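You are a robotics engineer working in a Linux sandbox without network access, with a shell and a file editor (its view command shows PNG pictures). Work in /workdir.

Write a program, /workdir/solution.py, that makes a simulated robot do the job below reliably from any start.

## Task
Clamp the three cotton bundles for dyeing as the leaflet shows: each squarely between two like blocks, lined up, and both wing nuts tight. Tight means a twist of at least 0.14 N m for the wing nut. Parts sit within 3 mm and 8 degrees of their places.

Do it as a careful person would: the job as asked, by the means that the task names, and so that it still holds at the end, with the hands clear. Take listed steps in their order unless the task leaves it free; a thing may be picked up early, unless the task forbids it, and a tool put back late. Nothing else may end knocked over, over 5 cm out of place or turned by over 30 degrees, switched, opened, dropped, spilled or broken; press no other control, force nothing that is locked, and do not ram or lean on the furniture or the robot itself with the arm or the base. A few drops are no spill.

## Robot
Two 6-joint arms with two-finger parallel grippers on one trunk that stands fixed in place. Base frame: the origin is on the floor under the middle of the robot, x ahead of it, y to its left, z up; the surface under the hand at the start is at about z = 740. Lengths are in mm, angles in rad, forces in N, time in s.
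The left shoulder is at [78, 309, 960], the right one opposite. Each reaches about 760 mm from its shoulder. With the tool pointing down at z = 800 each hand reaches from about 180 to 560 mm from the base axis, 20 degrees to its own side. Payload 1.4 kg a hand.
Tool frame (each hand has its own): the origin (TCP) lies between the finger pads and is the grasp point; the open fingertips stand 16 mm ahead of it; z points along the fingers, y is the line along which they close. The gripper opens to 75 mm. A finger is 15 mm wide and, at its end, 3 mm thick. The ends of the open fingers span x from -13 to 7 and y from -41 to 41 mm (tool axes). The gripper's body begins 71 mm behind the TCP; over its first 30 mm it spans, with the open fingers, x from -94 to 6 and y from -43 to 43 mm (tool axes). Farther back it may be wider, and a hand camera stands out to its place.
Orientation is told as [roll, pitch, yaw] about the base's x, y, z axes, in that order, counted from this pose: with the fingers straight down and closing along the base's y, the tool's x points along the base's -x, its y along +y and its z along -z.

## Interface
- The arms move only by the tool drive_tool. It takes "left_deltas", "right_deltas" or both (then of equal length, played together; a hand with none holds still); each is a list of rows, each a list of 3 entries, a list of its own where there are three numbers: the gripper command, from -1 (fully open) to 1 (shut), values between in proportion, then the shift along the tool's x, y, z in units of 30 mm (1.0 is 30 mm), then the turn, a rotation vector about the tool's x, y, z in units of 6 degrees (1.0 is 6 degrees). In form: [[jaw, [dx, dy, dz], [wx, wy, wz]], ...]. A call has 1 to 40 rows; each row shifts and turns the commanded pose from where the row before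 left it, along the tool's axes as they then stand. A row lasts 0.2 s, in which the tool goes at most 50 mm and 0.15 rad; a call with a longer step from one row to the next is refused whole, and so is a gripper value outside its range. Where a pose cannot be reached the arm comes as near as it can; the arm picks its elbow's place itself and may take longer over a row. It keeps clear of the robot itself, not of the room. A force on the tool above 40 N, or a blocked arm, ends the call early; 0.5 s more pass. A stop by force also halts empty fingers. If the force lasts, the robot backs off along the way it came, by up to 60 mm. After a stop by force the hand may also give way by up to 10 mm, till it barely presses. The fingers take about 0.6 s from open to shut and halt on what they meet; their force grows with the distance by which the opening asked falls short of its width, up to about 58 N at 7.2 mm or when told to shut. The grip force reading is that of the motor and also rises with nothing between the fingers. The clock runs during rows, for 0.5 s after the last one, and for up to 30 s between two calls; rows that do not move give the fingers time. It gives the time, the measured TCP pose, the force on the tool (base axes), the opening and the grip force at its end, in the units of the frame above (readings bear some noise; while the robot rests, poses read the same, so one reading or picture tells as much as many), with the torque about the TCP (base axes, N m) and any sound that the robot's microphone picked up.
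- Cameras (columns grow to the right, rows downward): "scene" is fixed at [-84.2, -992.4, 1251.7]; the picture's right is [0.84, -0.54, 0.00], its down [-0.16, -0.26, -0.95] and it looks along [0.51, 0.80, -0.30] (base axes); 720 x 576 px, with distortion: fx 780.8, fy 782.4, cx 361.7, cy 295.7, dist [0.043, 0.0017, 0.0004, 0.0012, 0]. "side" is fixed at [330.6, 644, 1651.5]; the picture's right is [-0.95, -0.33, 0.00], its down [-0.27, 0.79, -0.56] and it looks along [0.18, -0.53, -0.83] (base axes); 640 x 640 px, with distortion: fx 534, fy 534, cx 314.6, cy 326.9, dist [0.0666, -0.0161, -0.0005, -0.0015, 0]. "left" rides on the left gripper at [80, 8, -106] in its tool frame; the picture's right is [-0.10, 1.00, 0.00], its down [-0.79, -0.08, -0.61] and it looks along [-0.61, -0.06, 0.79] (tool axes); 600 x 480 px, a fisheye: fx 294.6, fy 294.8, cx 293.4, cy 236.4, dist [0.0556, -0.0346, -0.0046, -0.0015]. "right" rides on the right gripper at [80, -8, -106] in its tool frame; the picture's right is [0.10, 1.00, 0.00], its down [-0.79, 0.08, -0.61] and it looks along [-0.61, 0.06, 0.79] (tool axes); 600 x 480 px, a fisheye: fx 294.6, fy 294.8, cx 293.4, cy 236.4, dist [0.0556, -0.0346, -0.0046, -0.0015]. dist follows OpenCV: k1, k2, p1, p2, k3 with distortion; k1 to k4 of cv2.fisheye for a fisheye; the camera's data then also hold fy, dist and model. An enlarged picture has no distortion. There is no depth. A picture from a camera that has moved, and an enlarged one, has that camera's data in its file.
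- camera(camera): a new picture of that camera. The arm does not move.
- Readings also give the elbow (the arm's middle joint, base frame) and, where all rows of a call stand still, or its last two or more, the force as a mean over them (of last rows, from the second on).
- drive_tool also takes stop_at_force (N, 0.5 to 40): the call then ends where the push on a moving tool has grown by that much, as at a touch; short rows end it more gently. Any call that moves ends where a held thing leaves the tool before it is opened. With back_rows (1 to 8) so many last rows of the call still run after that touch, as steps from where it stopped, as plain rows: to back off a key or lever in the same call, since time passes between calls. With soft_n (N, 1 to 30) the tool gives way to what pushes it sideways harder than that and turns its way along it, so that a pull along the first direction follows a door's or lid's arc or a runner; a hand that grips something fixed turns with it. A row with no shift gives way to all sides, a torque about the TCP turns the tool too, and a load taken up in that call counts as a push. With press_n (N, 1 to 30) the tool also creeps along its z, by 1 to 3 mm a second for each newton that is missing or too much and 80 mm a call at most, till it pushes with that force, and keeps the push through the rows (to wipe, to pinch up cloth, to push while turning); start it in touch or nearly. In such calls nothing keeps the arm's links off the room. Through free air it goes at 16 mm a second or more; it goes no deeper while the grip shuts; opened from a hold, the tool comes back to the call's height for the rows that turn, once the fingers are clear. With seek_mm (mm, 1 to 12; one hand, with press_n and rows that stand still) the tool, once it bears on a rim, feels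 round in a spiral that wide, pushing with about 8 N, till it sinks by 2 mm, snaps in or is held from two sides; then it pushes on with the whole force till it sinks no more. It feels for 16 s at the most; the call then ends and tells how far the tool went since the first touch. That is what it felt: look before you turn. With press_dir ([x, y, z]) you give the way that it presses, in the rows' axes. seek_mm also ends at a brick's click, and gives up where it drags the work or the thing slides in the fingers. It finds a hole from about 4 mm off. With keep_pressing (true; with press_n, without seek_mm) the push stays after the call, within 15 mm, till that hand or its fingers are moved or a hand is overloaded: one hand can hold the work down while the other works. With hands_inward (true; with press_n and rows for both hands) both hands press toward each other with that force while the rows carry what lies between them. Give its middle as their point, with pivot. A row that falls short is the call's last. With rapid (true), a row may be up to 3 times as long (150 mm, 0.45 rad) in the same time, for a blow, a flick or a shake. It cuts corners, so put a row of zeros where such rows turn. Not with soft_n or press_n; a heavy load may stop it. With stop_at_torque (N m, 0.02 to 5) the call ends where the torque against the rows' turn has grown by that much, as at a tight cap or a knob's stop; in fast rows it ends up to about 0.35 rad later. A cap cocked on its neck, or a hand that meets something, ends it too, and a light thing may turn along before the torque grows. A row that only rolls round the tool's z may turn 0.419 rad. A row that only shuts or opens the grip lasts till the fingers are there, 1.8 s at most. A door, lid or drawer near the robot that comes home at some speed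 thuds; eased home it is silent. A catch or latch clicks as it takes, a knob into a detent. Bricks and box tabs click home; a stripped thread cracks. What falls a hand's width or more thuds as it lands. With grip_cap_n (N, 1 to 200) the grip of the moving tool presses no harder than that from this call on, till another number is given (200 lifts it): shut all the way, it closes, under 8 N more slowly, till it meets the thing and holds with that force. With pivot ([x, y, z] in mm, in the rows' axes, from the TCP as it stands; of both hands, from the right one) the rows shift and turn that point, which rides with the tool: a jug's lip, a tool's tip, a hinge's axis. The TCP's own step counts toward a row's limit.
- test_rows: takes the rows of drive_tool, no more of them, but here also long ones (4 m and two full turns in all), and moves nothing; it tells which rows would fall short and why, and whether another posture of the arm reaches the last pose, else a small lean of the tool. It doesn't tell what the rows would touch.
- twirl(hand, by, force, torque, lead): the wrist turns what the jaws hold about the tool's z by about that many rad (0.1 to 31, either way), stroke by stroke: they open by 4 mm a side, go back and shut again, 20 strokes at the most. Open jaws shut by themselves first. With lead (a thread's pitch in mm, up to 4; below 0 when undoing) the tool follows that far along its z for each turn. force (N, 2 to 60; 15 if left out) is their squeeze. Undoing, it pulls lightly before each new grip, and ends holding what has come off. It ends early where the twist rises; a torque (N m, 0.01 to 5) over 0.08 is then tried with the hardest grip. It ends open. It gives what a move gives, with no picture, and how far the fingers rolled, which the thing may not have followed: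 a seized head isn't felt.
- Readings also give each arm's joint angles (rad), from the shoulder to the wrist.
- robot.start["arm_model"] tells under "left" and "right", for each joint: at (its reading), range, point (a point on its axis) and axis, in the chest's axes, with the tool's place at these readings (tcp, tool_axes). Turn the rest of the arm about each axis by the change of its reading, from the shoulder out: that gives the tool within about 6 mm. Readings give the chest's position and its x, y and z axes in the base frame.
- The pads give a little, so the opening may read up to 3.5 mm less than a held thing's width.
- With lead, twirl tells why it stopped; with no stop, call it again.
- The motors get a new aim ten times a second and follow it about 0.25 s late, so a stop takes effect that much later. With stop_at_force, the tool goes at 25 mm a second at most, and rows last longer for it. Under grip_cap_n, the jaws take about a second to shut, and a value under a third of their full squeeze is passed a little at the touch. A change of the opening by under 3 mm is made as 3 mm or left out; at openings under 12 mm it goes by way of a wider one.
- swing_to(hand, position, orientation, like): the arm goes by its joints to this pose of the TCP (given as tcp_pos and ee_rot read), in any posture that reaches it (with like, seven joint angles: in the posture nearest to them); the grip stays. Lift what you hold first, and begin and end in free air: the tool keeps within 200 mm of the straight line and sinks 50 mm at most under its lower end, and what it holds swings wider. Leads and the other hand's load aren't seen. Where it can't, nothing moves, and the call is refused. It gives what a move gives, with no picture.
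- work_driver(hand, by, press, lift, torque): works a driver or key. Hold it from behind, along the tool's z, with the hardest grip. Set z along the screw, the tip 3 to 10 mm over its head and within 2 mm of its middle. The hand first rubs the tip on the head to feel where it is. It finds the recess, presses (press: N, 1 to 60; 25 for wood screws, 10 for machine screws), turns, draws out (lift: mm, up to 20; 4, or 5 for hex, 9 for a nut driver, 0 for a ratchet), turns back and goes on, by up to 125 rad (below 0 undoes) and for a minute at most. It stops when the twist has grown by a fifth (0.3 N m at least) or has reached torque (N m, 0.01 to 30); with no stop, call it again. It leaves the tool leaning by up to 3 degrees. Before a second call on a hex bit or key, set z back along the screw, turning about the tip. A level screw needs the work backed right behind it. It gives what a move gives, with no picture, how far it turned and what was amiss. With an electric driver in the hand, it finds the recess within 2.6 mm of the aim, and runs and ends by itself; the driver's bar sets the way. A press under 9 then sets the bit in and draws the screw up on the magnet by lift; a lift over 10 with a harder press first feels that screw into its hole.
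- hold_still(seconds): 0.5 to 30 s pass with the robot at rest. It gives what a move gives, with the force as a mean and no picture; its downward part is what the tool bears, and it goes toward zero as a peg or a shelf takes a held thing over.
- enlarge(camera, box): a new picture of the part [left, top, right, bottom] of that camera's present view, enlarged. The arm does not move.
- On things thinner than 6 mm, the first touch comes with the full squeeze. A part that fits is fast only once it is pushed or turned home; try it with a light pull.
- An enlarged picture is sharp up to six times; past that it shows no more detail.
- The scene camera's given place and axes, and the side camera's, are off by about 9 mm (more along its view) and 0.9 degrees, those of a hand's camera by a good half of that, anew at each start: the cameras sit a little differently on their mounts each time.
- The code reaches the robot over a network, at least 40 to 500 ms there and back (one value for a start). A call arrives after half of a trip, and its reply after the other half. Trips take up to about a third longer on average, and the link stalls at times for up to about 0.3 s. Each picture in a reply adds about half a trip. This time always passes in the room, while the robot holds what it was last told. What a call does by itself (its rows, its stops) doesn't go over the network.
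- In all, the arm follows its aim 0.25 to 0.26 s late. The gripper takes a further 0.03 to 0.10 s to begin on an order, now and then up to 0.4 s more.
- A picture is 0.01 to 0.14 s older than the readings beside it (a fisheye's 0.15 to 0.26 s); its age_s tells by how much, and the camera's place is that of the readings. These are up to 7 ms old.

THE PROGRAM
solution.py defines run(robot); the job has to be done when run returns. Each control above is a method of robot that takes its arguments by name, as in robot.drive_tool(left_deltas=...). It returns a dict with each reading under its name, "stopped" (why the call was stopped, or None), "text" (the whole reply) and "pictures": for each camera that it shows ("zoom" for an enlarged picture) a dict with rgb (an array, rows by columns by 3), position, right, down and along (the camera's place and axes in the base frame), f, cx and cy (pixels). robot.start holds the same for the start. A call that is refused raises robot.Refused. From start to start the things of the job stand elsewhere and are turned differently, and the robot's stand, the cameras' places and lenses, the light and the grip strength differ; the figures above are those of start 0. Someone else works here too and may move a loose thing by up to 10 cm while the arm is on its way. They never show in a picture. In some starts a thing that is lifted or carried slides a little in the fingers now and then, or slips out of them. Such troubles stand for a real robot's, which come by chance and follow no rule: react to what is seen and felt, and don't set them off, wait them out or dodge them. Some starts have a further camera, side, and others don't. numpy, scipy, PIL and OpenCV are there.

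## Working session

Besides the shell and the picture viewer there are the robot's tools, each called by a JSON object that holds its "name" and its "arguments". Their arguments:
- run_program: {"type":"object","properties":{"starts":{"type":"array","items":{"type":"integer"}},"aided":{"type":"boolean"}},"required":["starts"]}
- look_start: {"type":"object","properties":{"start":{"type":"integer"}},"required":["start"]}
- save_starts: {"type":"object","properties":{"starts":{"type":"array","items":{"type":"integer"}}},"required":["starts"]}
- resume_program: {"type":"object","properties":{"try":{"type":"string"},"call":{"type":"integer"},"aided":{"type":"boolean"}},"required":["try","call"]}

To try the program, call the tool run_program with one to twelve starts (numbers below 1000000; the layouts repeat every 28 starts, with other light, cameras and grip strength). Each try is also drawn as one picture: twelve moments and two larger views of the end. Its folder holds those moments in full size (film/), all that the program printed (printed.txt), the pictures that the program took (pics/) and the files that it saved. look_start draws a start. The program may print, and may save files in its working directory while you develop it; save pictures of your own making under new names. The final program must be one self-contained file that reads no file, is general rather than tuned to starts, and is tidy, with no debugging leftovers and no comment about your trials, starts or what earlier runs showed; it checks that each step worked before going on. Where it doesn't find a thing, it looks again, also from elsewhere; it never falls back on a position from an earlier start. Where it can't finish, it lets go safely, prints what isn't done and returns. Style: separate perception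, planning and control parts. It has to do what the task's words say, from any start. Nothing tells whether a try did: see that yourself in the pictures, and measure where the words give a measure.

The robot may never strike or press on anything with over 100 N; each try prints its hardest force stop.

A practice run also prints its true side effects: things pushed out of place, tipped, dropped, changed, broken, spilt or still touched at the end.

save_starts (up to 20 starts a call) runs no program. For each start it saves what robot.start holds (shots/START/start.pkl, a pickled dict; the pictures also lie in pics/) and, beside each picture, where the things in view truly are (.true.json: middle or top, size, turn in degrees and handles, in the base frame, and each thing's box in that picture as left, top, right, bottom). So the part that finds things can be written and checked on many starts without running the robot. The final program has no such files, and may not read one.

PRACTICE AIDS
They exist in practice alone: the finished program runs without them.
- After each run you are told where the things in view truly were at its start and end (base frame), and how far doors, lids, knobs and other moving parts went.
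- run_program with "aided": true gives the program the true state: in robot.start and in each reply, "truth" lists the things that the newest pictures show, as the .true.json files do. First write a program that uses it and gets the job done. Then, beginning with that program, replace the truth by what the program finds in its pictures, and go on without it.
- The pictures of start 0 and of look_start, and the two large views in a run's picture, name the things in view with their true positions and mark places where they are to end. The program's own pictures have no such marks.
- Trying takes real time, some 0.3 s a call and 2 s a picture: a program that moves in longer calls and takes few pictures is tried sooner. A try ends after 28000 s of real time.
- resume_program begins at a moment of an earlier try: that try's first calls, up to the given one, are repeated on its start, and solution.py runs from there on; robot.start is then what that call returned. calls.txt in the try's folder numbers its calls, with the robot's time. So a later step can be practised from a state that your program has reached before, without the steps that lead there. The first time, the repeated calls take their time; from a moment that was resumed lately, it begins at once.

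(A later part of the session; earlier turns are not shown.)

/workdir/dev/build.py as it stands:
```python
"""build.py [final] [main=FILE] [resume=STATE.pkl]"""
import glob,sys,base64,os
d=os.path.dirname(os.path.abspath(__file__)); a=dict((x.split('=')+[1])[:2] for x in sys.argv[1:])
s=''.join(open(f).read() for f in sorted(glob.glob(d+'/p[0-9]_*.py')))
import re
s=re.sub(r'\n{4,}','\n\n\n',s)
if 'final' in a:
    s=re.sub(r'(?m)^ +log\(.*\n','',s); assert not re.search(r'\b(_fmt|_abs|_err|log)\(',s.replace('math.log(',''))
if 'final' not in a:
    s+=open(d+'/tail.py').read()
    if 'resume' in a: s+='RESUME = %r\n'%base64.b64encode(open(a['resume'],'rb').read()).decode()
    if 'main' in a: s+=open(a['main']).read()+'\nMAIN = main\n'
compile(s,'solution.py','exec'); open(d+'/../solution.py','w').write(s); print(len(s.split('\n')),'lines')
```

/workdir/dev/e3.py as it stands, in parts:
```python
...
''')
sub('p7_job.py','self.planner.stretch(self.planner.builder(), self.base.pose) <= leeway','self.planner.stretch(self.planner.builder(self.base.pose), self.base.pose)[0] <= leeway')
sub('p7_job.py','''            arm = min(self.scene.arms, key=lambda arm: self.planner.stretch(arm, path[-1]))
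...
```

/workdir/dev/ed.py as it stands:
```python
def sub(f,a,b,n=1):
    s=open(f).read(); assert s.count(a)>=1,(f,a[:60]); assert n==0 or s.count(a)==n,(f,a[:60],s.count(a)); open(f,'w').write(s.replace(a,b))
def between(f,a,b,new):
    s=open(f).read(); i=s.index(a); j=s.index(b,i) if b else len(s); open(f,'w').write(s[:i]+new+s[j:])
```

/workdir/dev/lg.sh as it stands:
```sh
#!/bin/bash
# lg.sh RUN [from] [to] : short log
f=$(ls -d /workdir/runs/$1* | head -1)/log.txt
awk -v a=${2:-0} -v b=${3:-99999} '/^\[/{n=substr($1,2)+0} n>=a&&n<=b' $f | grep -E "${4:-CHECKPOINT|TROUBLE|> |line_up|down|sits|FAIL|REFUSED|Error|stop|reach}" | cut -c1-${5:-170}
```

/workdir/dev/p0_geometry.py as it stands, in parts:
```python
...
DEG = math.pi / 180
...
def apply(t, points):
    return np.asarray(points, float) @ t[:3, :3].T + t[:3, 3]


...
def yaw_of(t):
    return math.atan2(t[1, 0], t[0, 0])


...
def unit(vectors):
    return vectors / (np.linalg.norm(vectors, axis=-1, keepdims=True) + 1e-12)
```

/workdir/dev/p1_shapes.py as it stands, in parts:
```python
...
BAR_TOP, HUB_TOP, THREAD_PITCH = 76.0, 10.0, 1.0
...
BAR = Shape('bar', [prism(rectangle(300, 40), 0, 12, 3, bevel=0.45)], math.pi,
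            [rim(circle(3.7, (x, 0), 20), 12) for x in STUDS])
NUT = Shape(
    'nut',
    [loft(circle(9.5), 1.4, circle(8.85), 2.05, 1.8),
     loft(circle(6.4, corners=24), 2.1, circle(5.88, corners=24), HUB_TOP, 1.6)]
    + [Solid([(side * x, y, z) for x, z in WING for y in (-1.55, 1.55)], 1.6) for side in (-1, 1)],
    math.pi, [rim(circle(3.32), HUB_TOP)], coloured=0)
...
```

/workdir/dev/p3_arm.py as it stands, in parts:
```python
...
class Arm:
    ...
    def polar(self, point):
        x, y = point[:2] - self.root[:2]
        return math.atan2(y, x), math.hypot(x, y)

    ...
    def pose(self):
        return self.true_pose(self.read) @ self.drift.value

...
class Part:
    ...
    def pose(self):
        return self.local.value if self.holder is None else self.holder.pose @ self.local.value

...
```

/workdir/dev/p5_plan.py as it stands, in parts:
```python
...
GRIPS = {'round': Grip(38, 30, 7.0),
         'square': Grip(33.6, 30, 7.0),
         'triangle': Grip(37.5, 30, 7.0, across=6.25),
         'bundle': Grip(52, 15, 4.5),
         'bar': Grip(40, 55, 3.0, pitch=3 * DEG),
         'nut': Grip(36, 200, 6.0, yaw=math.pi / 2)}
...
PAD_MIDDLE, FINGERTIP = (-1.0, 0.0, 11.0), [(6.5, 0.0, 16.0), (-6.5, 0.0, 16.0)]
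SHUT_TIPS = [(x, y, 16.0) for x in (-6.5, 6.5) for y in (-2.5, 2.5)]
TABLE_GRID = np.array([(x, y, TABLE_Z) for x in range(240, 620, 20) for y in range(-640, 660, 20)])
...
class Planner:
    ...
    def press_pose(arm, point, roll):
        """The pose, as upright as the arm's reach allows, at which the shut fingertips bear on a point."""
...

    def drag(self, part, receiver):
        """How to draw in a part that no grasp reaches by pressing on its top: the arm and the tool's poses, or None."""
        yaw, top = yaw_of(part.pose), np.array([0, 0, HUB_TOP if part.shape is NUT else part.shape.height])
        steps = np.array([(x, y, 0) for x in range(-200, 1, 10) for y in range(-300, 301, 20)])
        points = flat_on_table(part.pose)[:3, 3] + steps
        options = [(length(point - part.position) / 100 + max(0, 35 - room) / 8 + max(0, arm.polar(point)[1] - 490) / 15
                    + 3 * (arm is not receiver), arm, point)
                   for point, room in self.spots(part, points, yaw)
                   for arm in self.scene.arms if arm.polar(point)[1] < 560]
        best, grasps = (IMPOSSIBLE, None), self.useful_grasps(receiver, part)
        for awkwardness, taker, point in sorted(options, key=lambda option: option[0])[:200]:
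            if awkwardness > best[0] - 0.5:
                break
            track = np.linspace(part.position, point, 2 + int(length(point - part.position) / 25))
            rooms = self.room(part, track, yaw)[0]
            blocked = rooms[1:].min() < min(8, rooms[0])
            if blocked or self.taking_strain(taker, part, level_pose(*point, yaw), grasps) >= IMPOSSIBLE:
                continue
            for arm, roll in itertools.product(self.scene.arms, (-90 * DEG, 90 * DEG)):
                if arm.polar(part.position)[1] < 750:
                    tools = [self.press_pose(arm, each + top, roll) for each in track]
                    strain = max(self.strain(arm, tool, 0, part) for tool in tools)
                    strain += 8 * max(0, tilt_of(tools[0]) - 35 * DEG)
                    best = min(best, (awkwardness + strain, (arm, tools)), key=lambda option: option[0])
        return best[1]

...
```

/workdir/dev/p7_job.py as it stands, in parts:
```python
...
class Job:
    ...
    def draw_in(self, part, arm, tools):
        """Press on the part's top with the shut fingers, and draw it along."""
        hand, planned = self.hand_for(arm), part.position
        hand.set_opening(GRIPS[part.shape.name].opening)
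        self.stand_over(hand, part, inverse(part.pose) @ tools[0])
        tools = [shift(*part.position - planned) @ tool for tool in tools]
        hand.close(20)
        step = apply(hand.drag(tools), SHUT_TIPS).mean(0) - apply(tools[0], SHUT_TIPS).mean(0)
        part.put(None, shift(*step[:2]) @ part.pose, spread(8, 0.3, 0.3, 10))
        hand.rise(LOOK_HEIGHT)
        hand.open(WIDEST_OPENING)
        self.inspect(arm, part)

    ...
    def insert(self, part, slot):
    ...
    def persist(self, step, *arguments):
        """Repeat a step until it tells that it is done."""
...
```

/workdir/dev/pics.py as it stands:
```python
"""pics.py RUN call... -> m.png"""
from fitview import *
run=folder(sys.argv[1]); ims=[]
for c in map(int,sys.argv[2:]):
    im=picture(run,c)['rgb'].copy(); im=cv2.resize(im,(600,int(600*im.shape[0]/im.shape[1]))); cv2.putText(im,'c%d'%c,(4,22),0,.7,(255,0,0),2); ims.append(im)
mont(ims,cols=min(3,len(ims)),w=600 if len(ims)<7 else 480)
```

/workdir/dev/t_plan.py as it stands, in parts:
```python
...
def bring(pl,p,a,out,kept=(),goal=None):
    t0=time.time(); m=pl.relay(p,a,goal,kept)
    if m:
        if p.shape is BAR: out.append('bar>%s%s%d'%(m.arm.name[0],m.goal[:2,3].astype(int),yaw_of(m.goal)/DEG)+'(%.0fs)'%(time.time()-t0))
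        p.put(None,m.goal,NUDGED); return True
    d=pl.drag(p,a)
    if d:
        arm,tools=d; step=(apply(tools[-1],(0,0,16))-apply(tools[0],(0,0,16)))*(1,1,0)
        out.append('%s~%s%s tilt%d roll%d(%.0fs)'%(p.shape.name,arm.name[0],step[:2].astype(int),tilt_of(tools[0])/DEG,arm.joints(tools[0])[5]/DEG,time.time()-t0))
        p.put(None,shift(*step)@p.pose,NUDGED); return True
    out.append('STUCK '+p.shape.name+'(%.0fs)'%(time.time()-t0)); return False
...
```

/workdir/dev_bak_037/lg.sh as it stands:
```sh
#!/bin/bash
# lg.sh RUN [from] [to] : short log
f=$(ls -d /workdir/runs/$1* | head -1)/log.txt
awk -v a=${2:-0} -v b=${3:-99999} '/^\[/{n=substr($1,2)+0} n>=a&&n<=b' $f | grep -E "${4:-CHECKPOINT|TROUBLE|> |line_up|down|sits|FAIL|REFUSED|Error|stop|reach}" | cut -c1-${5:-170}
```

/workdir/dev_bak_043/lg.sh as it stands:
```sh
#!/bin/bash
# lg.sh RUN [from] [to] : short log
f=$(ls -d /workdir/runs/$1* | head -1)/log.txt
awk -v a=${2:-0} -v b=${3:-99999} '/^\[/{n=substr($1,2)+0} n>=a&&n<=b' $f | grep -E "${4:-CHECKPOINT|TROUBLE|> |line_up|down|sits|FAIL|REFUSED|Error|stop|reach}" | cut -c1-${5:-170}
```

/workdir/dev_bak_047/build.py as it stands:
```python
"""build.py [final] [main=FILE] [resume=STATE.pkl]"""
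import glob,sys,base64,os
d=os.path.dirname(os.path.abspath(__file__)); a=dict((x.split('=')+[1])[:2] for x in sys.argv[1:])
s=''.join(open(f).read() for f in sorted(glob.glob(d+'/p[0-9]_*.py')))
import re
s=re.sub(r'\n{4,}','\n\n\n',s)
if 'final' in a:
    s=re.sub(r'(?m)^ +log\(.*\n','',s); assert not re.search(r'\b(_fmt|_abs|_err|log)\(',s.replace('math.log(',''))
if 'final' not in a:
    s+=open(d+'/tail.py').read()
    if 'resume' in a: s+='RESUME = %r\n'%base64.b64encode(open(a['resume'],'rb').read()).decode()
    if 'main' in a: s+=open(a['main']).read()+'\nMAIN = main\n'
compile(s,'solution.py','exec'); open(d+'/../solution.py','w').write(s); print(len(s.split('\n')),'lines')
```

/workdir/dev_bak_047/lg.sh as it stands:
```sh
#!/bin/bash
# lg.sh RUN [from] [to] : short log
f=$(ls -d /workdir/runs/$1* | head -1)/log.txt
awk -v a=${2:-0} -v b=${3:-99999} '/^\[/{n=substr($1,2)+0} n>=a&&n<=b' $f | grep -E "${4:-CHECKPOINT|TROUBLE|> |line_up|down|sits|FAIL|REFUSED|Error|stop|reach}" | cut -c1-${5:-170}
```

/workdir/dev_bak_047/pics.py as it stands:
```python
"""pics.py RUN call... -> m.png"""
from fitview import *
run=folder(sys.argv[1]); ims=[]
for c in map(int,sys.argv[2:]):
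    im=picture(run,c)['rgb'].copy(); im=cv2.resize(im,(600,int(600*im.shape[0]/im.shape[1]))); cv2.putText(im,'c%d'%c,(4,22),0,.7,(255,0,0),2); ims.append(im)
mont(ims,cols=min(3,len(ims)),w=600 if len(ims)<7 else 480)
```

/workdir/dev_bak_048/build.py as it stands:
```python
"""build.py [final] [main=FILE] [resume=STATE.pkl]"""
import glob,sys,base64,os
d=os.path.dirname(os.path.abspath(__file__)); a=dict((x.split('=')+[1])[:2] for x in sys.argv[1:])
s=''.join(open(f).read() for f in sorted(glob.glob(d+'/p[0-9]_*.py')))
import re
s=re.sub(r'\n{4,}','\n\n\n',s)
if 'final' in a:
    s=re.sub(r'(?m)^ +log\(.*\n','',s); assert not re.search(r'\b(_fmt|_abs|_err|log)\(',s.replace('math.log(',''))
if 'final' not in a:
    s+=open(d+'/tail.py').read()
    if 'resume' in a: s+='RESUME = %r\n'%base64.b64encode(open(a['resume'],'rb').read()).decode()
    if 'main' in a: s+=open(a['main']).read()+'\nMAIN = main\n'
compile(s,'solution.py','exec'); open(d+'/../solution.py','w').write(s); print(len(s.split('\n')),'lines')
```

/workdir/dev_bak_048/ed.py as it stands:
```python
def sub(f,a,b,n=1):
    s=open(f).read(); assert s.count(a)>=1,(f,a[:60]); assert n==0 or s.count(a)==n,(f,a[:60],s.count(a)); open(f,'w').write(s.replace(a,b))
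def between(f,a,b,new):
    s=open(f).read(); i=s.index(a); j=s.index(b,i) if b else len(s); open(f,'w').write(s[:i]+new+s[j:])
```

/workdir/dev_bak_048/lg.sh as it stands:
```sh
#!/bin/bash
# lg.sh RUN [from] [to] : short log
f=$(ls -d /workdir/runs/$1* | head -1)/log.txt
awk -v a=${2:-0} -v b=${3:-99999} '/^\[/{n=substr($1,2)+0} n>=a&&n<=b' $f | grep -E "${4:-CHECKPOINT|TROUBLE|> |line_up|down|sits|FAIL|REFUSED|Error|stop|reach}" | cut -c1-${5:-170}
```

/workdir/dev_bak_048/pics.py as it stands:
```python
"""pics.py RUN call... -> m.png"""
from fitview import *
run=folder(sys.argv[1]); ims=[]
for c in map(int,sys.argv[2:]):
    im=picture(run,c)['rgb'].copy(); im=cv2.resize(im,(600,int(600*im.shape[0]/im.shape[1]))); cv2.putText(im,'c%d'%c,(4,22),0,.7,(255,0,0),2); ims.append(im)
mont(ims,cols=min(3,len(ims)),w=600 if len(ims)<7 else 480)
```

{"name": "resume_program", "arguments": {"try": "052_start115", "call": 280, "aided": true}}

```text
start 115: the program ran to its end; ended at 639 s after 116 calls; force stops 1, the hardest at 40 N; side effects: none; picture: runs/053_start115/film.png
truly, at the start (base frame, mm): dye clamp base middle [483.0, 265.0, 784.0], turned 120.0 degrees; round resist block middle [430.0, 481.0, 748.0], turned -86.0 degrees; round resist block middle [520.0, 542.0, 748.0], turned -115.0 degrees; folded cotton bundle middle [557.0, 15.0, 750.0], turned -104.0 degrees; square resist block middle [456.0, 571.0, 748.0], turned -98.0 degrees; square resist block middle [526.0, 675.0, 748.0], turned -146.0 degrees; folded cotton bundle middle [591.0, -83.0, 750.0], turned 104.0 degrees; triangle resist block middle [387.0, 614.0, 748.0], turned -104.0 degrees; triangle resist block middle [508.0, 474.0, 748.0], turned -66.0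 degrees; folded cotton bundle middle [548.0, -223.0, 750.0], turned -66.0 degrees; clamp bar middle [688.0, 353.0, 746.0], turned -107.0 degrees; wing nut middle [519.0, -59.0, 750.0], turned 75.0 degrees; wing nut middle [470.0, 38.0, 750.0], turned 20.0 degrees
truly, at the end (base frame, mm): dye clamp base middle [442.0, 287.0, 784.0], turned 123.0 degrees; round resist block middle [483.0, 223.0, 796.0], turned -140.0 degrees; round resist block middle [483.0, 223.0, 760.0], turned 165.0 degrees; folded cotton bundle middle [483.0, 223.0, 778.0], turned -147.0 degrees; square resist block middle [442.0, 286.0, 760.0], turned -57.0 degrees; square resist block middle [443.0, 286.0, 796.0], turned -147.0 degrees; folded cotton bundle middle [399.0, 351.0, 778.0], turned 33.0 degrees; triangle resist block middle [409.0, 349.0, 796.0], turned -118.0 degrees; triangle resist block middle [409.0, 349.0, 760.0], turned -117.0 degrees; folded cotton bundle middle [441.0, 286.0, 778.0], turned -57.0 degrees; clamp bar middle [661.0, 401.0, 746.0], turned -125.0 degrees; wing nut middle [519.0, -59.0, 750.0], turned 75.0 degrees; wing nut middle [470.0, 38.0, 750.0], turned 20.0 degrees; dye clamp leaflet middle [866.0, 226.0, 873.0], turned -90.0 degrees; centre medallion middle [455.0, -615.0, 744.0], turned -90.0 degrees; red fabric petal middle [401.0, -715.0, 746.0], turned -88.0 degrees
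press 5 speed 8 roll 90 tilt 27 tips [-40.4  45.9  -1. ] bar [-17.  22.] [-20.  23.] 0.0 Fz 3.7 6.9
press 12 speed 6 roll 90 tilt 21 tips [ 19.9 -24.9 -10.7] bar [ 1. -1.] [-7. -3.] -2.0 Fz 9.9 3.1
press 12 speed 8 roll 90 tilt 21 tips [-23.2  40.7  -1.3] bar [-15.  30.] [-31.  33.] 0.0 Fz 11.2 11.5
press 12 speed 6 roll 90 tilt 15 tips [ 40.3 -35.7 -11.1] bar [15. -6.] [15. -6.] -5.0 Fz 10.2 14.0
press 20 speed 8 roll 90 tilt 18 tips [-14.9  33.1  -4.1] bar [1. 1.] [-28.  10.] -2.0 Fz 17.5 20.8
press 12 speed 6 roll 90 tilt 12 tips [ 58.8 -46.8 -10.8] bar [19. -9.] [19. -9.] -2.0 Fz 13.0 12.3
press 5 speed 3 roll 90 tilt 15 tips [-41.3  39.2 -10.9] bar [-5.  4.] [-5.  4.] 0.0 Fz 7.0 6.4
press 12 speed 6 roll 90 tilt 15 tips [ 40.1 -39.  -11.4] bar [ 19. -10.] [ 19. -10.] 3.0 Fz 12.0 14.3
press 12 speed 3 roll 90 tilt 18 tips [-30.8  42.   -8.2] bar [-6.  3.] [-6.  3.] 0.0 Fz 12.6 2.5
press 12 speed 6 roll 90 tilt 18 tips [ 27.8 -30.9 -11.5] bar [ 5. -2.] [ 5. -2.] -1.0 Fz 11.2 12.1
press 12 speed 8 roll 0 tilt 27 tips [-24.4  42.3  -1.5] bar [-13.  20.] [-17.  21.] 0.0 Fz 10.6 12.0
press 12 speed 6 roll 0 tilt 24 tips [ 48.1 -47.9 -11.6] bar [ 29. -16.] [ 29. -16.] -9.0 Fz 12.4 16.3
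ro(-0 0|-0) sq(-1 1|0) tr(-1 1|-0) bu(-0 0|0) bu(-0 1|0) bu(1 1|0) ro(-0 0|-0) sq(-1 -0|0) tr(-1 1|-1)
calls 396 sim 638.3 cpu 2 missing []
```

```bash
cd /workdir/dev && sed -n 1,122p p4_scene.py
```

```text
# ======================================================================================
# Perception: looking with the hands' cameras
# ======================================================================================

GOOD_SUPPORT = 0.5
FISHEYE_SIZE = np.array([600, 480])


def flat_on_table(place):
    return level_pose(*place[:2, 3], TABLE_Z, yaw_of(place))


class Scene:
    """All that is known of the arms, the table and the parts, and the ways to learn more."""

    def __init__(self, robot):
        self.robot = robot
        self.estimate = Estimate()
        self.arms = [Arm(name, self.estimate, robot.start) for name in ('left', 'right')]
        kinds = BLOCKS * 2 + [BUNDLE] * 3 + [BAR, BASE] + [NUT] * 2
        self.parts = [Part(shape, self.estimate) for shape in kinds]
        self.base, self.bar = (self.parts[kinds.index(shape)] for shape in (BASE, BAR))
        self.table_outline = np.zeros((0, 2), np.float32)
        self.table_depth = 0.0

    def standing(self, *but):
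        """The parts whose places are known and that no hand holds."""
        holders = (None, self.base) if self.base.found else (None,)
        return [part for part in self.parts if part.found and part.holder in holders and part not in but]

    def room_on_table(self, point):
        """How far a point lies inside the table's edge, and short of the leaflet that stands behind the parts."""
        inside = cv2.pointPolygonTest(self.table_outline, (float(point[0]), float(point[1])), True)
        return min(inside, self.table_depth - point[0])

    # ---------------------------------------------------------------- pictures

    def _view(self, arm, reply):
        view = View(next(iter(reply['pictures'].values())))
        view.arm = arm
        return view

    def wide_view(self, arm):
        return self._view(arm, self.robot.camera(camera=arm.name))

    def close_view(self, arm, points, border):
        """An enlarged picture that holds the points in the room, with so many pixels about them."""
        uv = arm.fisheye.pixels(apply(inverse(arm.pose @ arm.camera_in_tool().value), points))
        half = np.clip(np.ptp(uv, axis=0).max() / 2 + border, 50, 160)
        middle = np.clip((uv.min(0) + uv.max(0)) / 2, half, FISHEYE_SIZE - half)
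        box = [int(side) for side in (*(middle - half), *(middle + half))]
        return self._view(arm, self.robot.enlarge(camera=arm.name, box=box))

    def _stage(self, view, part=None):
        """Give the view its present best pose, and as screens all that may hide the part."""
        tool = inverse(view.arm.camera_in_tool().value)
        view.pose = view.arm.pose @ inverse(tool)
        view.screens = [(finger_shape(round(view.arm.opening)), tool, 1.5), (PALM, tool, 2.0)]
        view.screens += [(gripper_shape(round(arm.opening)), inverse(view.pose) @ arm.pose, 3.0)
                         for arm in self.arms if arm is not view.arm]
        for other in self.parts:
            if part is not None and other.found and other is not part:
                margin = 1.5 if other.position[2] > part.position[2] + 3 else -0.5
                if part is self.base and other.settled and other.local.value[2, 3] < BOARD_TOP:
                    margin = 4.0
                view.screens.append((other.shape, inverse(view.pose) @ other.pose, margin))

    def _in_camera(self, view, part):
        if part.holder is view.arm:
            return view.arm.camera_in_tool().inverse() @ part.local.uncertain()
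        return (view.arm.uncertain() @ view.arm.camera_in_tool()).inverse() @ part.uncertain()

    # ---------------------------------------------------------------- measuring

    def calibrate_camera(self, arm):
        """Learn from the open fingers where the camera sits on the hand."""
        view = self._view(arm, self.robot.enlarge(camera=arm.name, box=[170, 120, 430, 380]))
        expected = arm.camera_in_tool().inverse()
        view.screens = [(PALM, expected.value, 8.0)]
        fingers, doubt = finger_shape(WIDEST_OPENING), self.estimate.doubt(expected)
        fit = max((match(view, fingers, shift(z=depth) @ expected.value, doubt)
                   for depth in (0, -5, 5, -10, 10, -15, 15)), key=lambda fit: fit.support)
        arm.calibrated = fit.support > 0.7
        if arm.calibrated:
            self.estimate.absorb(expected, fit)

    def shown(self, view, part):
        """The share of the part's edges that the view should show."""
        self._stage(view, part)
        return project_edges(view, part.shape, inverse(view.pose) @ part.pose).shown

    def _fit(self, view, part, known=np.zeros((6, 6))):
        self._stage(view, part)
        expected = self._in_camera(view, part)
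        doubt = np.linalg.inv(np.linalg.inv(self.estimate.doubt(expected)) + known)
        fit = match(view, part.shape, expected.value, doubt)
        if fit.shown < 0.12 and part.shape.radius < 60:
            fit.support = 0.0
        elif colour_match(view, part.shape, fit.place) < 0.35:
            fit.support -= 0.22          # glare can wash a colour out, so very clear edges still count
        return fit

    def measure(self, view, part):
        """Look for the part about where it is thought to be, and learn from it if it is there."""
        fit = self._fit(view, part)
        if fit.support < GOOD_SUPPORT:
            return False
        if self.estimate.weigh(self._in_camera(view, part), fit)[2] > 4.5:
            moved = self.base if part.settled else part
            moved.local.loosen(2 * moved.play())
            fit = max(self._fit(view, part), fit, key=lambda fit: fit.support)
        self.estimate.absorb(self._in_camera(view, part), fit)
        return True

    def _adopt(self, view, part, place):
        """Give the part the place of a patch, if its shape fits there."""
        before, fits, guesses = part.pose, [], [place]
        laden = any(other.holder is part for other in self.parts)
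        if part is self.base:
            guesses.append(place @ turn(z=math.pi))
```

```bash
cd /workdir/dev && bash lg.sh 052_start116 290 325 "bar|TROUBLE|CHECK|>" 170 | head -20; sed -n 225,262p p5_plan.py; sed -n 40,60p t_plan.py
```

```text
[290 548s]   measure #482 bar 9 OK sup 0.97 shown 0.59 d 470 (-0.2 -0.7 -0.4|-0.0 0.0 -0.1) err [-8.7  0.8 -0.5] 0.2
[293 552s]   measure #491 bar 9 OK sup 0.96 shown 0.56 d 467 (0.3 -0.4 -0.2|-0.1 0.1 -0.0) err [-8.7  0.8 -0.5] 0.2
[297 556s]   measure #500 bar 9 OK sup 0.97 shown 0.63 d 480 (0.7 0.1 0.1|-0.2 0.0 -0.0) err [-8.7  0.8 -0.5] 0.2
[298 556s] CHECKPOINT fill bar
[298 556s] > bring bar9  
[298 556s] CHECKPOINT draw_in bar9  
[300 570s]   measure #503 bar 9 OK sup 0.92 shown 0.76 d 193 (-1.0 -1.6 0.4|0.7 -0.1 -0.3) err [-7.3  0.5 -0.4] -0.2
[309 592s]   measure #505 bar 9 OK sup 0.54 shown 0.76 d 287 (78.7 -49.9 -27.0|-0.6 14.3 1.2) err [-10.6  45.4   0.7] 1.1
[309 592s] CHECKPOINT fill bar
[309 592s] > take bar9 left
[311 605s]   measure #510 bar 9 OK sup 0.92 shown 0.71 d 209 (-37.8 -2.2 0.1|-0.0 -0.6 -0.2) err [-10.3  10.5   0.9] 1.1
[311 605s] TROUBLE in take the bar has moved
[311 605s] TROUBLE in fill the bar has moved
[311 605s] > recover
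[311 605s] CHECKPOINT fill bar
[311 605s] > take bar9 left
[313 611s]   measure #511 bar 9 OK sup 0.96 shown 0.76 d 189 (-4.0 0.3 0.1|1.0 0.2 0.0) err [-10.5   7.9   1.1] 1.1
[315 614s]   measure #513 bar 9 OK sup 0.96 shown 0.70 d 186 (-1.7 -0.3 -0.2|0.0 -0.1 0.0) err [-11.1   3.4   1.4] 1.4
[319 620s]   measure #515 bar 9 OK sup 0.98 shown 0.38 d 150 (-0.0 -0.0 -0.8|-0.0 0.1 0.3) onbase est (-192.3 174.6 46.0 yaw 174.3 tilt 1.5) true (-189.1 174.1 43.0 yaw 1
[320 620s] > fit_bar bar9 bar
        """The easiest way to take the part to the goal in one go, or None."""
        return easiest(Move(cost + self.goal_strain(arm, part, goal, grasp), arm, grasp, goal) for cost, arm, grasp
                       in self.pickups(part, FINE_PITCHES, (0, -30, 30) if part.shape is BAR else (0,)))

    @staticmethod
    def stroke_room(arm, tool):
        """How far the hand may still turn clockwise."""
        return wrap(tool_yaw(tool) - arm.polar(tool[:3, 3])[0]) + STROKE_END

    def stroke_start(self, arm, place, grasp):
        """The tool's pose at which it grips a nut for the longest stroke."""
        tools = [place @ like @ grasp for like in NUT.likenesses()]
        return min(tools, key=lambda tool: abs(self.stroke_room(arm, tool) - STROKE_END - 15 * DEG))

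    def stroke_strain(self, arm, nut, place, grasp):
        """The strain of turning a nut at this place through whole strokes."""
        middle = arm.polar(place[:3, 3])[0] - tool_yaw(place @ grasp)
        return max(self.strain(arm, place @ turn(z=middle + angle) @ grasp, GRIPS['nut'].release, nut)
                   for angle in (-STROKE_END, 0, STROKE_END))

    def turning(self, nut):
        """The easiest arm and grasp by which to turn a nut that is on its stud, or None."""
        return easiest(Move(cost + self.stroke_strain(arm, nut, nut.pose, grasp), arm, grasp, nut.pose)
                       for arm in self.scene.arms for cost, grasp in ways_to_hold(NUT, FINE_PITCHES))

    # ---------------------------------------------------------------- bringing parts within reach

    def room(self, part, points, yaw, kept_free=()):
        """At each of the points, how far the part would keep from all else, and from the table's edge."""
        spine, girth = (np.linspace(-135, 135, 10), 24) if part.shape is BAR else ([0.0], part.shape.radius)
        discs = points[:, None] + np.outer(spine, heading(yaw)) + (0, 0, 5)
        others = [(other.shape, other.pose) for other in self.scene.standing(part)] + list(kept_free)
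        rooms = [shape.solids[0].distance(apply(inverse(place), discs)).min(1) for shape, place in others]
        inside = [min(map(self.scene.room_on_table, row[[0, -1]])) for row in discs]
        return np.min(rooms, axis=0) - girth, np.array(inside) - girth

    def spots(self, part, points, yaw, kept_free=()):
        """Those of the points at which the part may stand, each with the room that it has there."""
        for n in range(5):
            ps=[p for p in sc.standing() if p.shape is sl.shape and p.holder is None]
            ms=[(m,p) for p in ps for m in [pl.direct(p,b.pose@sl.place)] if m]
            if ms: p=min(ms,key=lambda o:o[0].cost)[1]; break
            p=min(ps,key=lambda p:min(x.polar(p.position)[1] for x in sc.arms)); rel+=1
            if not bring(pl,p,a,out,(),b.pose@sl.place): break
        else: out.append('LOOP '+sl.label)
        p.put(b,b.pose@sl.place,NUDGED)
    out.append('moves %d'%rel)
if __name__=='__main__':
  for s in map(int,sys.argv[1:]) if sys.argv[1:] else range(28):
    t0=time.time(); sc,lf=make(s); out=[s]; play(sc,out)
    print(*out,'%.0fs'%(time.time()-t0),flush=True)
```

```bash
cd /workdir/dev && cat > /tmp/e2.py <<'EOF'
import sys; sys.path.insert(0,'/workdir/dev')
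from ed import *
sub('p5_plan.py','''    def drag(self, part, receiver):
        """How to draw in a part that no grasp reaches by pressing on its top: the arm and the tool's poses, or None."""
        yaw, top = yaw_of(part.pose), np.array([0, 0, HUB_TOP if part.shape is NUT else part.shape.height])
''','''    @staticmethod
    def purchases(part, way):
        """Where the fingertips may bear, from the part's foot, to draw it that way; each with its risk of slipping."""
        yield 4.0, np.array([0, 0, HUB_TOP if part.shape is NUT else part.shape.height])
        across = abs(way @ part.pose[:3, 1])
        if part.shape is BAR and across > math.cos(32 * DEG):
            yield 6 * (1 - across), -way * (GRIPS['bar'].width / 2 + HOOK_GAP) / across

    def drag(self, part, receiver):
        """How to draw in a part that no grasp reaches: the arm and the poses of its shut fingers, or None."""
        yaw = yaw_of(part.pose)
''')
sub('p5_plan.py','''            for arm, roll in itertools.product(self.scene.arms, (-90 * DEG, 90 * DEG)):
                if arm.polar(part.position)[1] < 750:
                    tools = [self.press_pose(arm, each + top, roll) for each in track]
                    strain = max(self.strain(arm, tool, 0, part) for tool in tools)
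''','''            purchases = self.purchases(part, unit(point - part.position))
            for (risk, purchase), arm, roll in itertools.product(purchases, self.scene.arms, (-90 * DEG, 90 * DEG)):
                if arm.polar(part.position)[1] < 750 and awkwardness + risk < best[0]:
                    tools = [self.press_pose(arm, each + purchase, roll) for each in track]
                    strain = risk + max(self.strain(arm, tool, 0, part) for tool in tools)
''')
sub('p5_plan.py','''SHUT_TIPS = [''','''HOOK_GAP = 12                            # how far behind an edge the fingertips come down to hook it
SHUT_TIPS = [''')
sub('p7_job.py','''"""Press on the part's top with the shut fingers, and draw it along."""''','''"""Set the shut fingers on the part or behind it, and draw it along."""''')
sub('t_plan.py',"""out.append('%s~%s%s tilt%d""","""out.append('HOOK' if apply(tools[0],(0,0,16))[2]<748 else 'press'); out.append('%s~%s%s tilt%d""")
EOF
python /tmp/e2.py && python build.py && export OMP_NUM_THREADS=1 OPENBLAS_NUM_THREADS=1 && (python t_plan.py $(seq 0 13) > /tmp/a.txt & python t_plan.py $(seq 14 27) > /tmp/b.txt; wait; cat /tmp/a.txt /tmp/b.txt | grep -E "~|STUCK|LOOP|NO " | sed 's/stretch.*|//')
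```

```text
2362 lines
0  HOOK bar~r[-140    0] tilt33 roll-86(5s) bar>r[480   0]165(1s) moves 6 14s
1  HOOK bar~l[-40   0] tilt8 roll-85(0s) bar>l[320 120]90(1s) moves 7 11s
2  HOOK bar~l[-170   20] tilt45 roll86(29s) moves 3 36s
3  HOOK bar~l[-150  120] tilt33 roll86(3s) moves 5 9s
4  press bundle~l[-180  140] tilt48 roll-87(41s) HOOK bar~l[-160    0] tilt39 roll-86(8s) moves 4 54s
6  press bar~l[ -90 -300] tilt11 roll85(2s) bar>r[400   0]119(1s) moves 5 8s
8  HOOK bar~r[-119   40] tilt24 roll85(1s) moves 1 6s
10  press bar~l[-160  280] tilt21 roll85(4s) moves 5 14s
14  HOOK bar~l[-90 -40] tilt33 roll86(15s) moves 1 21s
15  HOOK bar~l[-70   0] tilt18 roll-85(2s) moves 3 7s
17  press square~l[-160  -80] tilt29 roll86(19s) HOOK bar~l[-110   40] tilt26 roll-85(2s) moves 6 26s
18  press bar~l[-80 180] tilt14 roll85(2s) moves 4 8s
19  HOOK bar~l[-100  -80] tilt36 roll86(12s) moves 3 18s
20  HOOK bar~l[-50   0] tilt26 roll85(11s) moves 2 18s
22  HOOK bar~l[-50   0] tilt14 roll85(1s) moves 3 5s
24  HOOK bar~l[-110   40] tilt39 roll86(23s) moves 6 31s
25  press square~l[-170  -40] tilt33 roll86(8s) HOOK bar~l[-110    0] tilt26 roll85(2s) moves 6 17s
27  HOOK bar~r[-90 -40] tilt29 roll-86(4s) moves 3 11s
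```

```bash
cd /workdir/dev && cat > /tmp/e3.py <<'EOF'
import sys; sys.path.insert(0,'/workdir/dev')
from ed import *
between('p5_plan.py','''        yield 4.0, np.array''','''    def drag(self''','''        if part.shape is not BAR:
            return [(0, np.array([0, 0, HUB_TOP if part.shape is NUT else part.shape.height]))]
        across = abs(way @ part.pose[:3, 1])
        hooked = [(6 * (1 - across), -way * (GRIPS['bar'].width / 2 + HOOK_GAP) / across)] if across > 0.85 else []
        return hooked + [(4, np.array([0, 0, BAR.height]))]

''')
EOF
python /tmp/e3.py && cat > m_bar.py <<'EOF'
def main(job):
    job.persist(job.fill, job.slots[-3])
EOF
grep -H "CHECKPOINT draw_in bar" ../runs/052_start11[2456]/log.txt ../runs/052_start120/log.txt ../runs/047_start7[05]/log.txt ../runs/045_start5[23]/log.txt| sed 's/.*runs.//' ; python build.py main=m_bar.py resume=../runs/052_start115/state_0280.pkl
```

```text
052_start112/log.txt:[397 683s] CHECKPOINT draw_in bar9  
052_start114/log.txt:[333 578s] CHECKPOINT draw_in bar9  
052_start115/log.txt:[280 461s] CHECKPOINT draw_in bar9  
052_start115/log.txt:[296 509s] CHECKPOINT draw_in bar9  
052_start115/log.txt:[311 555s] CHECKPOINT draw_in bar9  
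052_start115/log.txt:[326 600s] CHECKPOINT draw_in bar9  
052_start116/log.txt:[298 556s] CHECKPOINT draw_in bar9  
052_start120/log.txt:[271 514s] CHECKPOINT draw_in bar9  
047_start70/log.txt:[318 555s] CHECKPOINT draw_in bar9  
047_start75/log.txt:[374 526s] CHECKPOINT draw_in bar9  
045_start52/log.txt:[301 590s] CHECKPOINT draw_in bar9  
045_start53/log.txt:[487 803s] CHECKPOINT draw_in bar9  
045_start53/log.txt:[511 878s] CHECKPOINT draw_in bar9  
2368 lines
```

{"name": "resume_program", "arguments": {"try": "052_start115", "call": 280, "aided": true}}

```text
start 115: the program ran to its end; ended at 590 s after 70 calls; force stops 0; side effects: none; picture: runs/054_start115/film.png
truly, at the start (base frame, mm): dye clamp base middle [483.0, 265.0, 784.0], turned 120.0 degrees; round resist block middle [430.0, 481.0, 748.0], turned -86.0 degrees; round resist block middle [520.0, 542.0, 748.0], turned -115.0 degrees; folded cotton bundle middle [557.0, 15.0, 750.0], turned -104.0 degrees; square resist block middle [456.0, 571.0, 748.0], turned -98.0 degrees; square resist block middle [526.0, 675.0, 748.0], turned -146.0 degrees; folded cotton bundle middle [591.0, -83.0, 750.0], turned 104.0 degrees; triangle resist block middle [387.0, 614.0, 748.0], turned -104.0 degrees; triangle resist block middle [508.0, 474.0, 748.0], turned -66.0 degrees; folded cotton bundle middle [548.0, -223.0, 750.0], turned -66.0 degrees; clamp bar middle [688.0, 353.0, 746.0], turned -107.0 degrees; wing nut middle [519.0, -59.0, 750.0], turned 75.0 degrees; wing nut middle [470.0, 38.0, 750.0], turned 20.0 degrees
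truly, at the end (base frame, mm): dye clamp base middle [442.0, 287.0, 784.0], turned 123.0 degrees; round resist block middle [484.0, 223.0, 796.0], turned -140.0 degrees; round resist block middle [483.0, 223.0, 760.0], turned 165.0 degrees; folded cotton bundle middle [483.0, 223.0, 778.0], turned -147.0 degrees; square resist block middle [442.0, 286.0, 760.0], turned -57.0 degrees; square resist block middle [443.0, 286.0, 796.0], turned -147.0 degrees; folded cotton bundle middle [399.0, 351.0, 778.0], turned 33.0 degrees; triangle resist block middle [409.0, 349.0, 796.0], turned -117.0 degrees; triangle resist block middle [409.0, 349.0, 760.0], turned -117.0 degrees; folded cotton bundle middle [441.0, 286.0, 778.0], turned -57.0 degrees; clamp bar middle [442.0, 287.0, 810.0], turned 123.0 degrees; wing nut middle [519.0, -59.0, 750.0], turned 75.0 degrees; wing nut middle [470.0, 38.0, 750.0], turned 20.0 degrees; dye clamp leaflet middle [866.0, 226.0, 873.0], turned -90.0 degrees
ro(-0 0|-0) sq(-1 1|0) tr(-1 1|-0) bu(-0 0|0) bu(-0 1|0) bu(1 1|0) ro(-1 -0|-0) sq(-1 -0|0) tr(-1 1|-0) ba(0 -0|0)
calls 350 sim 589.5 cpu 22 missing []
```

```bash
cd /workdir/dev && bash lg.sh 054_start115 280 306 "drive_tool|bar|TROUBLE|CHECK" 400 | sed -E "s/\{'press_n.*\]\}/PRESS/" | cut -c1-170 | head -30; python build.py main=m_bar.py resume=../runs/052_start114/state_0333.pkl
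```

```text
[280 0s] CHECKPOINT fill bar
[280 0s] > bring bar9  
[280 0s] CHECKPOINT draw_in bar9  
[281 472s] drive_tool left 30  [706.1, 326.0, 801.7] F [-3.34, -0.01, 0.43] T [0.01, 0.0, 0.03] w 62.6 0.0 
[282 472s]   measure #0 bar 9 OK sup 0.91 shown 0.38 d 165 (-0.4 -0.0 -0.6|0.8 0.2 -0.3) err [-4.9  2.8 -0.9] -0.1
[283 478s] drive_tool left 6 {'grip_cap_n': 20} [706.0, 325.5, 800.3] F [0.73, 0.22, -0.17] T [-0.05, -0.02, -0.01] w 0.0 21.7 
[284 480s] drive_tool left 5  [706.2, 325.5, 760.9] F [-0.8, 0.4, -0.1] T [0.02, -0.01, -0.05] w 0.0 21.7 
[285 482s] drive_tool left 6 PRESS [708.0, 326.8, 754.6] F [-5.46, -0.2, 5.31] T [-0.08, 0.05, -0.05] w 0.0 21.7 
[286 488s] drive_tool left 27 PRESS [614.9, 435.3, 755.3] F [2.29, -5.9, 8.46] T [-0.02, -0.1, -0.04] w 0.0 21.5 
[287 490s] drive_tool left 7 PRESS [570.7, 455.3, 756.4] F [-0.06, -1.86, 3.88] T [-0.06, -0.07, -0.02] w 0.0 21.5 
[288 491s] drive_tool left 6  [555.0, 455.8, 796.8] F [-1.34, -0.34, -0.43] T [-0.08, -0.02, -0.01] w 0.0 21.6 
[289 493s] drive_tool left 6  [547.0, 452.7, 840.1] F [3.26, 0.7, -0.29] T [-0.07, -0.01, -0.01] w 0.0 21.0 
[290 495s] drive_tool left 3  [547.0, 454.0, 841.9] F [0.26, -0.04, -0.07] T [0.0, 0.02, -0.02] w 75.1 0.0 
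[291 495s]   measure #1 bar 9 OK sup 0.98 shown 0.59 d 222 (-28.6 6.6 1.6|0.2 -0.2 9.6) err [-4.   9.4 -0.9] 0.4
[291 495s] CHECKPOINT fill bar
[291 495s] > take bar9 left
[292 504s] drive_tool left 30  [531.4, 452.7, 802.9] F [-1.06, -0.27, 0.33] T [0.03, 0.01, -0.01] w 62.9 0.1 
[293 504s]   measure #5 bar 9 OK sup 0.97 shown 0.74 d 186 (-1.5 0.4 0.4|0.8 -0.1 -0.2) err [-4.2  6.1 -0.9] 0.3
[294 507s] drive_tool left 6  [532.8, 451.6, 757.0] F [-2.72, -0.62, 0.83] T [-0.01, 0.0, 0.01] w 62.9 0.2 
[295 509s] drive_tool left 6 {'grip_cap_n': 55} [532.7, 451.6, 757.0] F [-0.56, 0.05, 1.14] T [0.0, 0.04, 0.0] w 39.4 51.7 
[296 511s] drive_tool left 6  [532.1, 451.4, 799.1] F [-0.65, -0.09, -1.75] T [-0.03, 0.0, -0.02] w 39.4 51.4 
[297 511s]   measure #6 bar 9 OK sup 0.99 shown 0.37 d 147 (-0.0 -0.0 1.1|0.0 -0.2 0.2) onbase est (89.6 -165.6 41.2 yaw -40.8 tilt 0.8) true (89.1 -164.0 41.0 yaw 139.0 
[298 511s] > fit_bar bar9 bar
[299 518s] drive_tool left 29  [440.2, 287.5, 870.7] F [-0.37, 0.31, -0.09] T [0.03, 0.01, 0.02] w 39.4 51.5 
[300 525s] drive_tool right 30  [425.3, 90.2, 936.7] F [0.85, 0.98, 0.61] T [0.02, 0.02, -0.01] w 74.8 0.1 
[301 525s]   measure #8 bar 9 OK sup 0.95 shown 0.35 d 352 (-0.0 0.3 1.2|1.4 -0.7 -0.7) onbase est (1.5 0.0 114.7 yaw 179.8 tilt 1.0) true (1.4 0.3 114.0 yaw -0.0 tilt 0.
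[302 525s]   measure #10 bar 9 OK sup 0.88 shown 0.40 d 350 (0.9 -1.2 0.9|0.0 0.1 -0.0) onbase est (1.3 0.5 114.8 yaw 179.9 tilt 1.1) true (1.4 0.3 114.0 yaw -0.0 tilt 0.
[303 530s] drive_tool right 15  [251.7, 148.2, 978.2] F [-0.67, -0.04, 0.93] T [0.0, 0.01, 0.01] w 74.8 0.1 
[304 530s]   measure #12 bar 9 OK sup 0.96 shown 0.36 d 402 (-0.4 -1.0 1.3|0.6 0.6 0.1) onbase est (1.7 0.1 114.5 yaw 179.9 tilt 1.4) true (1.4 0.3 114.0 yaw -0.0 tilt 0.
[305 530s]   measure #14 bar 9 OK sup 0.98 shown 0.38 d 402 (0.2 0.3 -0.1|0.1 0.0 -0.0) onbase est (1.8 0.1 114.1 yaw 180.0 tilt 1.5) true (1.4 0.3 114.0 yaw -0.0 tilt 0.
2368 lines
```

{"name": "resume_program", "arguments": {"try": "052_start114", "call": 333, "aided": true}}

```text
start 114: the program ran to its end; ended at 728 s after 75 calls; force stops 0; side effects: none; picture: runs/055_start114/film.png
truly, at the start (base frame, mm): dye clamp base middle [468.0, 145.0, 784.0], turned 136.0 degrees; round resist block middle [365.0, 339.0, 748.0], turned -174.0 degrees; round resist block middle [571.0, 455.0, 748.0], turned 18.0 degrees; folded cotton bundle middle [523.0, -58.0, 750.0], turned -61.0 degrees; square resist block middle [554.0, 311.0, 748.0], turned -95.0 degrees; square resist block middle [591.0, 520.0, 748.0], turned -85.0 degrees; folded cotton bundle middle [601.0, -213.0, 750.0], turned -115.0 degrees; triangle resist block middle [444.0, 534.0, 748.0], turned -47.0 degrees; triangle resist block middle [471.0, 381.0, 748.0], turned 76.0 degrees; folded cotton bundle middle [470.0, -299.0, 750.0], turned -88.0 degrees; clamp bar middle [687.0, 72.0, 746.0], turned -72.0 degrees; wing nut middle [392.0, -53.0, 750.0], turned -131.0 degrees; wing nut middle [456.0, -185.0, 750.0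], turned -92.0 degrees
truly, at the end (base frame, mm): dye clamp base middle [388.0, 143.0, 784.0], turned 99.0 degrees; round resist block middle [401.0, 67.0, 796.0], turned 113.0 degrees; round resist block middle [399.0, 68.0, 760.0], turned -64.0 degrees; folded cotton bundle middle [399.0, 68.0, 778.0], turned 9.0 degrees; square resist block middle [388.0, 142.0, 760.0], turned -81.0 degrees; square resist block middle [389.0, 142.0, 796.0], turned -81.0 degrees; folded cotton bundle middle [375.0, 218.0, 778.0], turned -171.0 degrees; triangle resist block middle [382.0, 223.0, 796.0], turned -21.0 degrees; triangle resist block middle [374.0, 216.0, 760.0], turned 99.0 degrees; folded cotton bundle middle [387.0, 142.0, 778.0], turned -81.0 degrees; clamp bar middle [388.0, 144.0, 810.0], turned -81.0 degrees; wing nut middle [392.0, -53.0, 750.0], turned -131.0 degrees; wing nut middle [456.0, -185.0, 750.0], turned -92.0 degrees
ro(0 1|0) sq(-1 0|0) tr(-2 0|0) bu(0 1|0) bu(-1 1|0) bu(0 1|0) ro(-1 -1|0) sq(-1 -1|0) tr(-1 1|0) ba(1 -0|0)
calls 408 sim 725.6 cpu 30 missing []
```

```bash
cd /workdir/dev && bash lg.sh 055_start114 333 356 "drive_tool|bar|TROUBLE|CHECK" 400 | sed -E "s/\{'press_n.*\]\}/PRESS/" | cut -c1-150 | head -22
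```

```text
[333 0s] CHECKPOINT fill bar
[333 0s] > bring bar9  
[333 0s] CHECKPOINT draw_in bar9  
[334 595s] drive_tool left 34  [711.7, 61.2, 810.1] F [2.53, -1.1, -0.26] T [0.01, 0.03, 0.01] w 62.5 0.1 
[335 595s]   measure #0 bar 9 OK sup 0.97 shown 0.70 d 168 (0.6 -3.9 1.5|0.5 -0.4 0.3) err [-0.1  1.3 -0.8] 0.6
[336 598s] drive_tool left 5  [716.5, 62.7, 813.8] F [-5.31, 1.96, 0.65] T [-0.01, -0.03, 0.04] w 62.5 0.1 
[337 598s]   measure #1 bar 9 OK sup 0.98 shown 0.68 d 171 (1.0 -1.3 -0.5|0.6 -0.1 0.2) err [ 1.   2.9 -0.9] 0.8
[338 605s] drive_tool left 6 {'grip_cap_n': 20} [716.6, 61.5, 813.4] F [-1.08, 0.59, 0.16] T [-0.03, -0.03, -0.04] w 0.0 0.0 
[339 607s] drive_tool left 5  [717.4, 63.8, 770.5] F [0.1, -0.2, 3.3] T [-0.01, 0.03, 0.01] w 0.0 0.0 
[340 609s] drive_tool left 6 PRESS [722.2, 62.8, 767.2] F [-2.91, 1.21, 4.17] T [-0.07, -0.01, -0.02] w 0.0 0.0 
[341 614s] drive_tool left 24 PRESS [587.9, 90.0, 757.4] F [5.62, -1.61, 8.55] T [-0.09, 0.0, 0.04] w 0.0 0.1 
[342 617s] drive_tool left 7 PRESS [548.0, 101.3, 757.0] F [7.22, -3.02, 5.4] T [-0.02, -0.04, 0.01] w 0.0 2.7 
[343 618s] drive_tool left 6  [527.0, 109.4, 796.4] F [-3.63, 2.08, 0.15] T [-0.04, -0.16, 0.0] w 0.0 0.0 
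[344 620s] drive_tool left 6  [528.5, 107.7, 838.3] F [-0.37, 0.07, -1.54] T [-0.11, -0.33, -0.01] w 0.0 0.3 
[345 622s] drive_tool left 3  [531.3, 105.3, 840.9] F [-3.19, 1.52, -1.25] T [-0.18, -0.38, 0.01] w 74.5 0.0 
[346 622s]   measure #2 bar 9 OK sup 0.96 shown 0.76 d 230 (-8.7 15.9 3.0|2.6 -0.7 9.2) err [ 2.   0.1 -0.8] 0.1
[346 622s] CHECKPOINT fill bar
[346 622s] > take bar9 left
[347 629s] drive_tool left 16  [478.3, 108.9, 808.3] F [-1.34, 0.47, 0.51] T [0.0, -0.01, 0.0] w 61.5 0.1 
[347 629s] TROUBLE in take the arm did not get there
[347 629s] TROUBLE in fill the arm did not get there
[347 629s] CHECKPOINT fill bar
```

```bash
cd /workdir/dev && bash lg.sh 055_start114 347 362 "drive_tool|bar|TROUBLE|CHECK" 400 | cut -c1-190 | head -16; echo; bash lg.sh 052_start114 333 350 "drive_tool|bar|TROUBLE|CHECK" 400 | sed -E "s/\{'press_n.*\]\}/PRESS/" | cut -c1-150 | head -18; ls ../runs/055_start114/film; python pics.py 055_start114 335 346
```

```text
[347 629s] drive_tool left 16  [478.3, 108.9, 808.3] F [-1.34, 0.47, 0.51] T [0.0, -0.01, 0.0] w 61.5 0.1 
[347 629s] TROUBLE in take the arm did not get there
[347 629s] TROUBLE in fill the arm did not get there
[347 629s] CHECKPOINT fill bar
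[347 629s] > take bar9 left
[348 632s] drive_tool left 9  [487.9, 124.2, 802.3] F [0.21, -0.51, -0.29] T [0.01, 0.02, 0.0] w 61.5 0.1 
[349 632s]   measure #10 bar 9 OK sup 0.93 shown 0.58 d 202 (-2.2 5.3 1.4|0.1 0.4 0.1) err [ 1.4 -3.1 -0.9] 0.2
[350 635s] drive_tool left 5  [486.1, 120.3, 805.1] F [1.34, -0.73, 0.06] T [-0.01, -0.03, 0.0] w 61.5 0.0 
[351 635s]   measure #16 bar 9 OK sup 0.97 shown 0.57 d 202 (-0.1 -0.1 0.9|-0.0 0.2 0.1) err [ 5.1 -5.  -0.7] 0.3
[352 639s] drive_tool left 6  [484.8, 120.6, 760.2] F [-0.18, 0.05, 1.05] T [0.04, 0.01, 0.02] w 61.5 0.0 
[353 641s] drive_tool left 6 {'grip_cap_n': 55} [485.0, 120.8, 759.8] F [2.32, -0.99, 1.56] T [0.0, 0.09, 0.02] w 39.2 56.2 
[354 643s] drive_tool left 6  [485.1, 121.2, 803.7] F [-1.17, 0.37, -1.85] T [0.01, 0.01, 0.0] w 39.2 55.6 
[355 643s]   measure #22 bar 9 OK sup 0.81 shown 0.41 d 169 (-1.8 0.0 0.4|0.0 -0.5 -0.1) onbase est (-62.1 -104.2 44.5 yaw 18.8 tilt 0.8) true (-55.7 -102.5 43.0 yaw -161.0 tilt 0.0) 0
[356 643s] > fit_bar bar9 bar
[357 647s] drive_tool left 13  [383.2, 169.9, 870.9] F [0.79, -0.41, -0.31] T [-0.01, -0.02, 0.0] w 39.2 55.9 
[358 654s] drive_tool right 28  [419.2, -144.8, 981.7] F [0.95, 0.22, 0.09] T [-0.01, -0.04, -0.02] w 74.7 0.2 

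[333 578s] CHECKPOINT fill bar
[333 578s] > bring bar9  
[333 578s] CHECKPOINT draw_in bar9  
[334 590s] drive_tool left 19  [678.6, 70.8, 823.5] F [-1.13, 0.23, 0.23] T [0.03, -0.02, 0.0] w 62.5 0.1 
[335 590s]   measure #552 bar 9 OK sup 0.99 shown 0.60 d 192 (-2.8 -1.9 -0.8|0.3 -0.0 0.0) err [-0.6 -1.  -0.9] 0.4
[336 597s] drive_tool left 6 {'grip_cap_n': 20} [678.1, 70.4, 823.0] F [0.36, 0.02, -0.04] T [0.02, -0.02, -0.01] w 0.0 0.0 
[337 599s] drive_tool left 5  [679.7, 70.5, 781.0] F [-2.6, 0.7, 1.4] T [0.03, -0.02, -0.05] w 0.0 0.2 
[338 601s] drive_tool left 6 PRESS [685.3, 67.0, 776.8] F [-4.16, 1.35, 3.36] T [0.04, 0.05, 0.0] w 0.0 0.0 
[339 607s] drive_tool left 27 PRESS [543.9, 137.7, 770.4] F [4.04, -1.76, 7.08] T [0.04, -0.05, -0.02] w 0.0 0.0 
[340 609s] drive_tool left 5 PRESS [529.4, 147.4, 769.7] F [3.92, -2.09, 6.8] T [0.03, -0.03, 0.02] w 0.0 0.0 
[341 611s] drive_tool left 6  [515.6, 155.0, 805.9] F [1.63, -0.02, -0.95] T [-0.02, 0.0, 0.01] w 0.0 0.0 
[342 613s] drive_tool left 6  [514.2, 155.6, 852.2] F [1.55, -0.28, -0.48] T [-0.06, -0.01, -0.02] w 0.0 0.1 
[343 615s] drive_tool left 3  [514.3, 156.4, 852.3] F [2.22, -0.59, -0.05] T [-0.03, 0.05, -0.03] w 74.5 0.0 
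[344 615s]   measure #553 bar 9 OK sup 0.98 shown 0.91 d 230 (-12.5 -9.1 0.3|-0.7 0.4 0.3) err [-4.4  0.5 -0.8] -0.3
[344 615s] CHECKPOINT fill bar
[344 615s] > take bar9 left
[345 624s] drive_tool left 28  [538.6, 138.8, 803.9] F [0.11, 0.3, -0.01] T [0.03, -0.04, -0.02] w 61.5 0.1 
[346 624s]   measure #559 bar 9 OK sup 0.99 shown 0.58 d 186 (-0.8 -1.0 1.7|0.0 -0.3 0.2) err [-2.6  0.1 -0.5] -0.1
00_0s.png
01_28s.png
02_70s.png
03_103s.png
04_132s.png
05_188s.png
06_240s.png
07_338s.png
08_420s.png
09_523s.png
10_714s.png
11_728s.png
```

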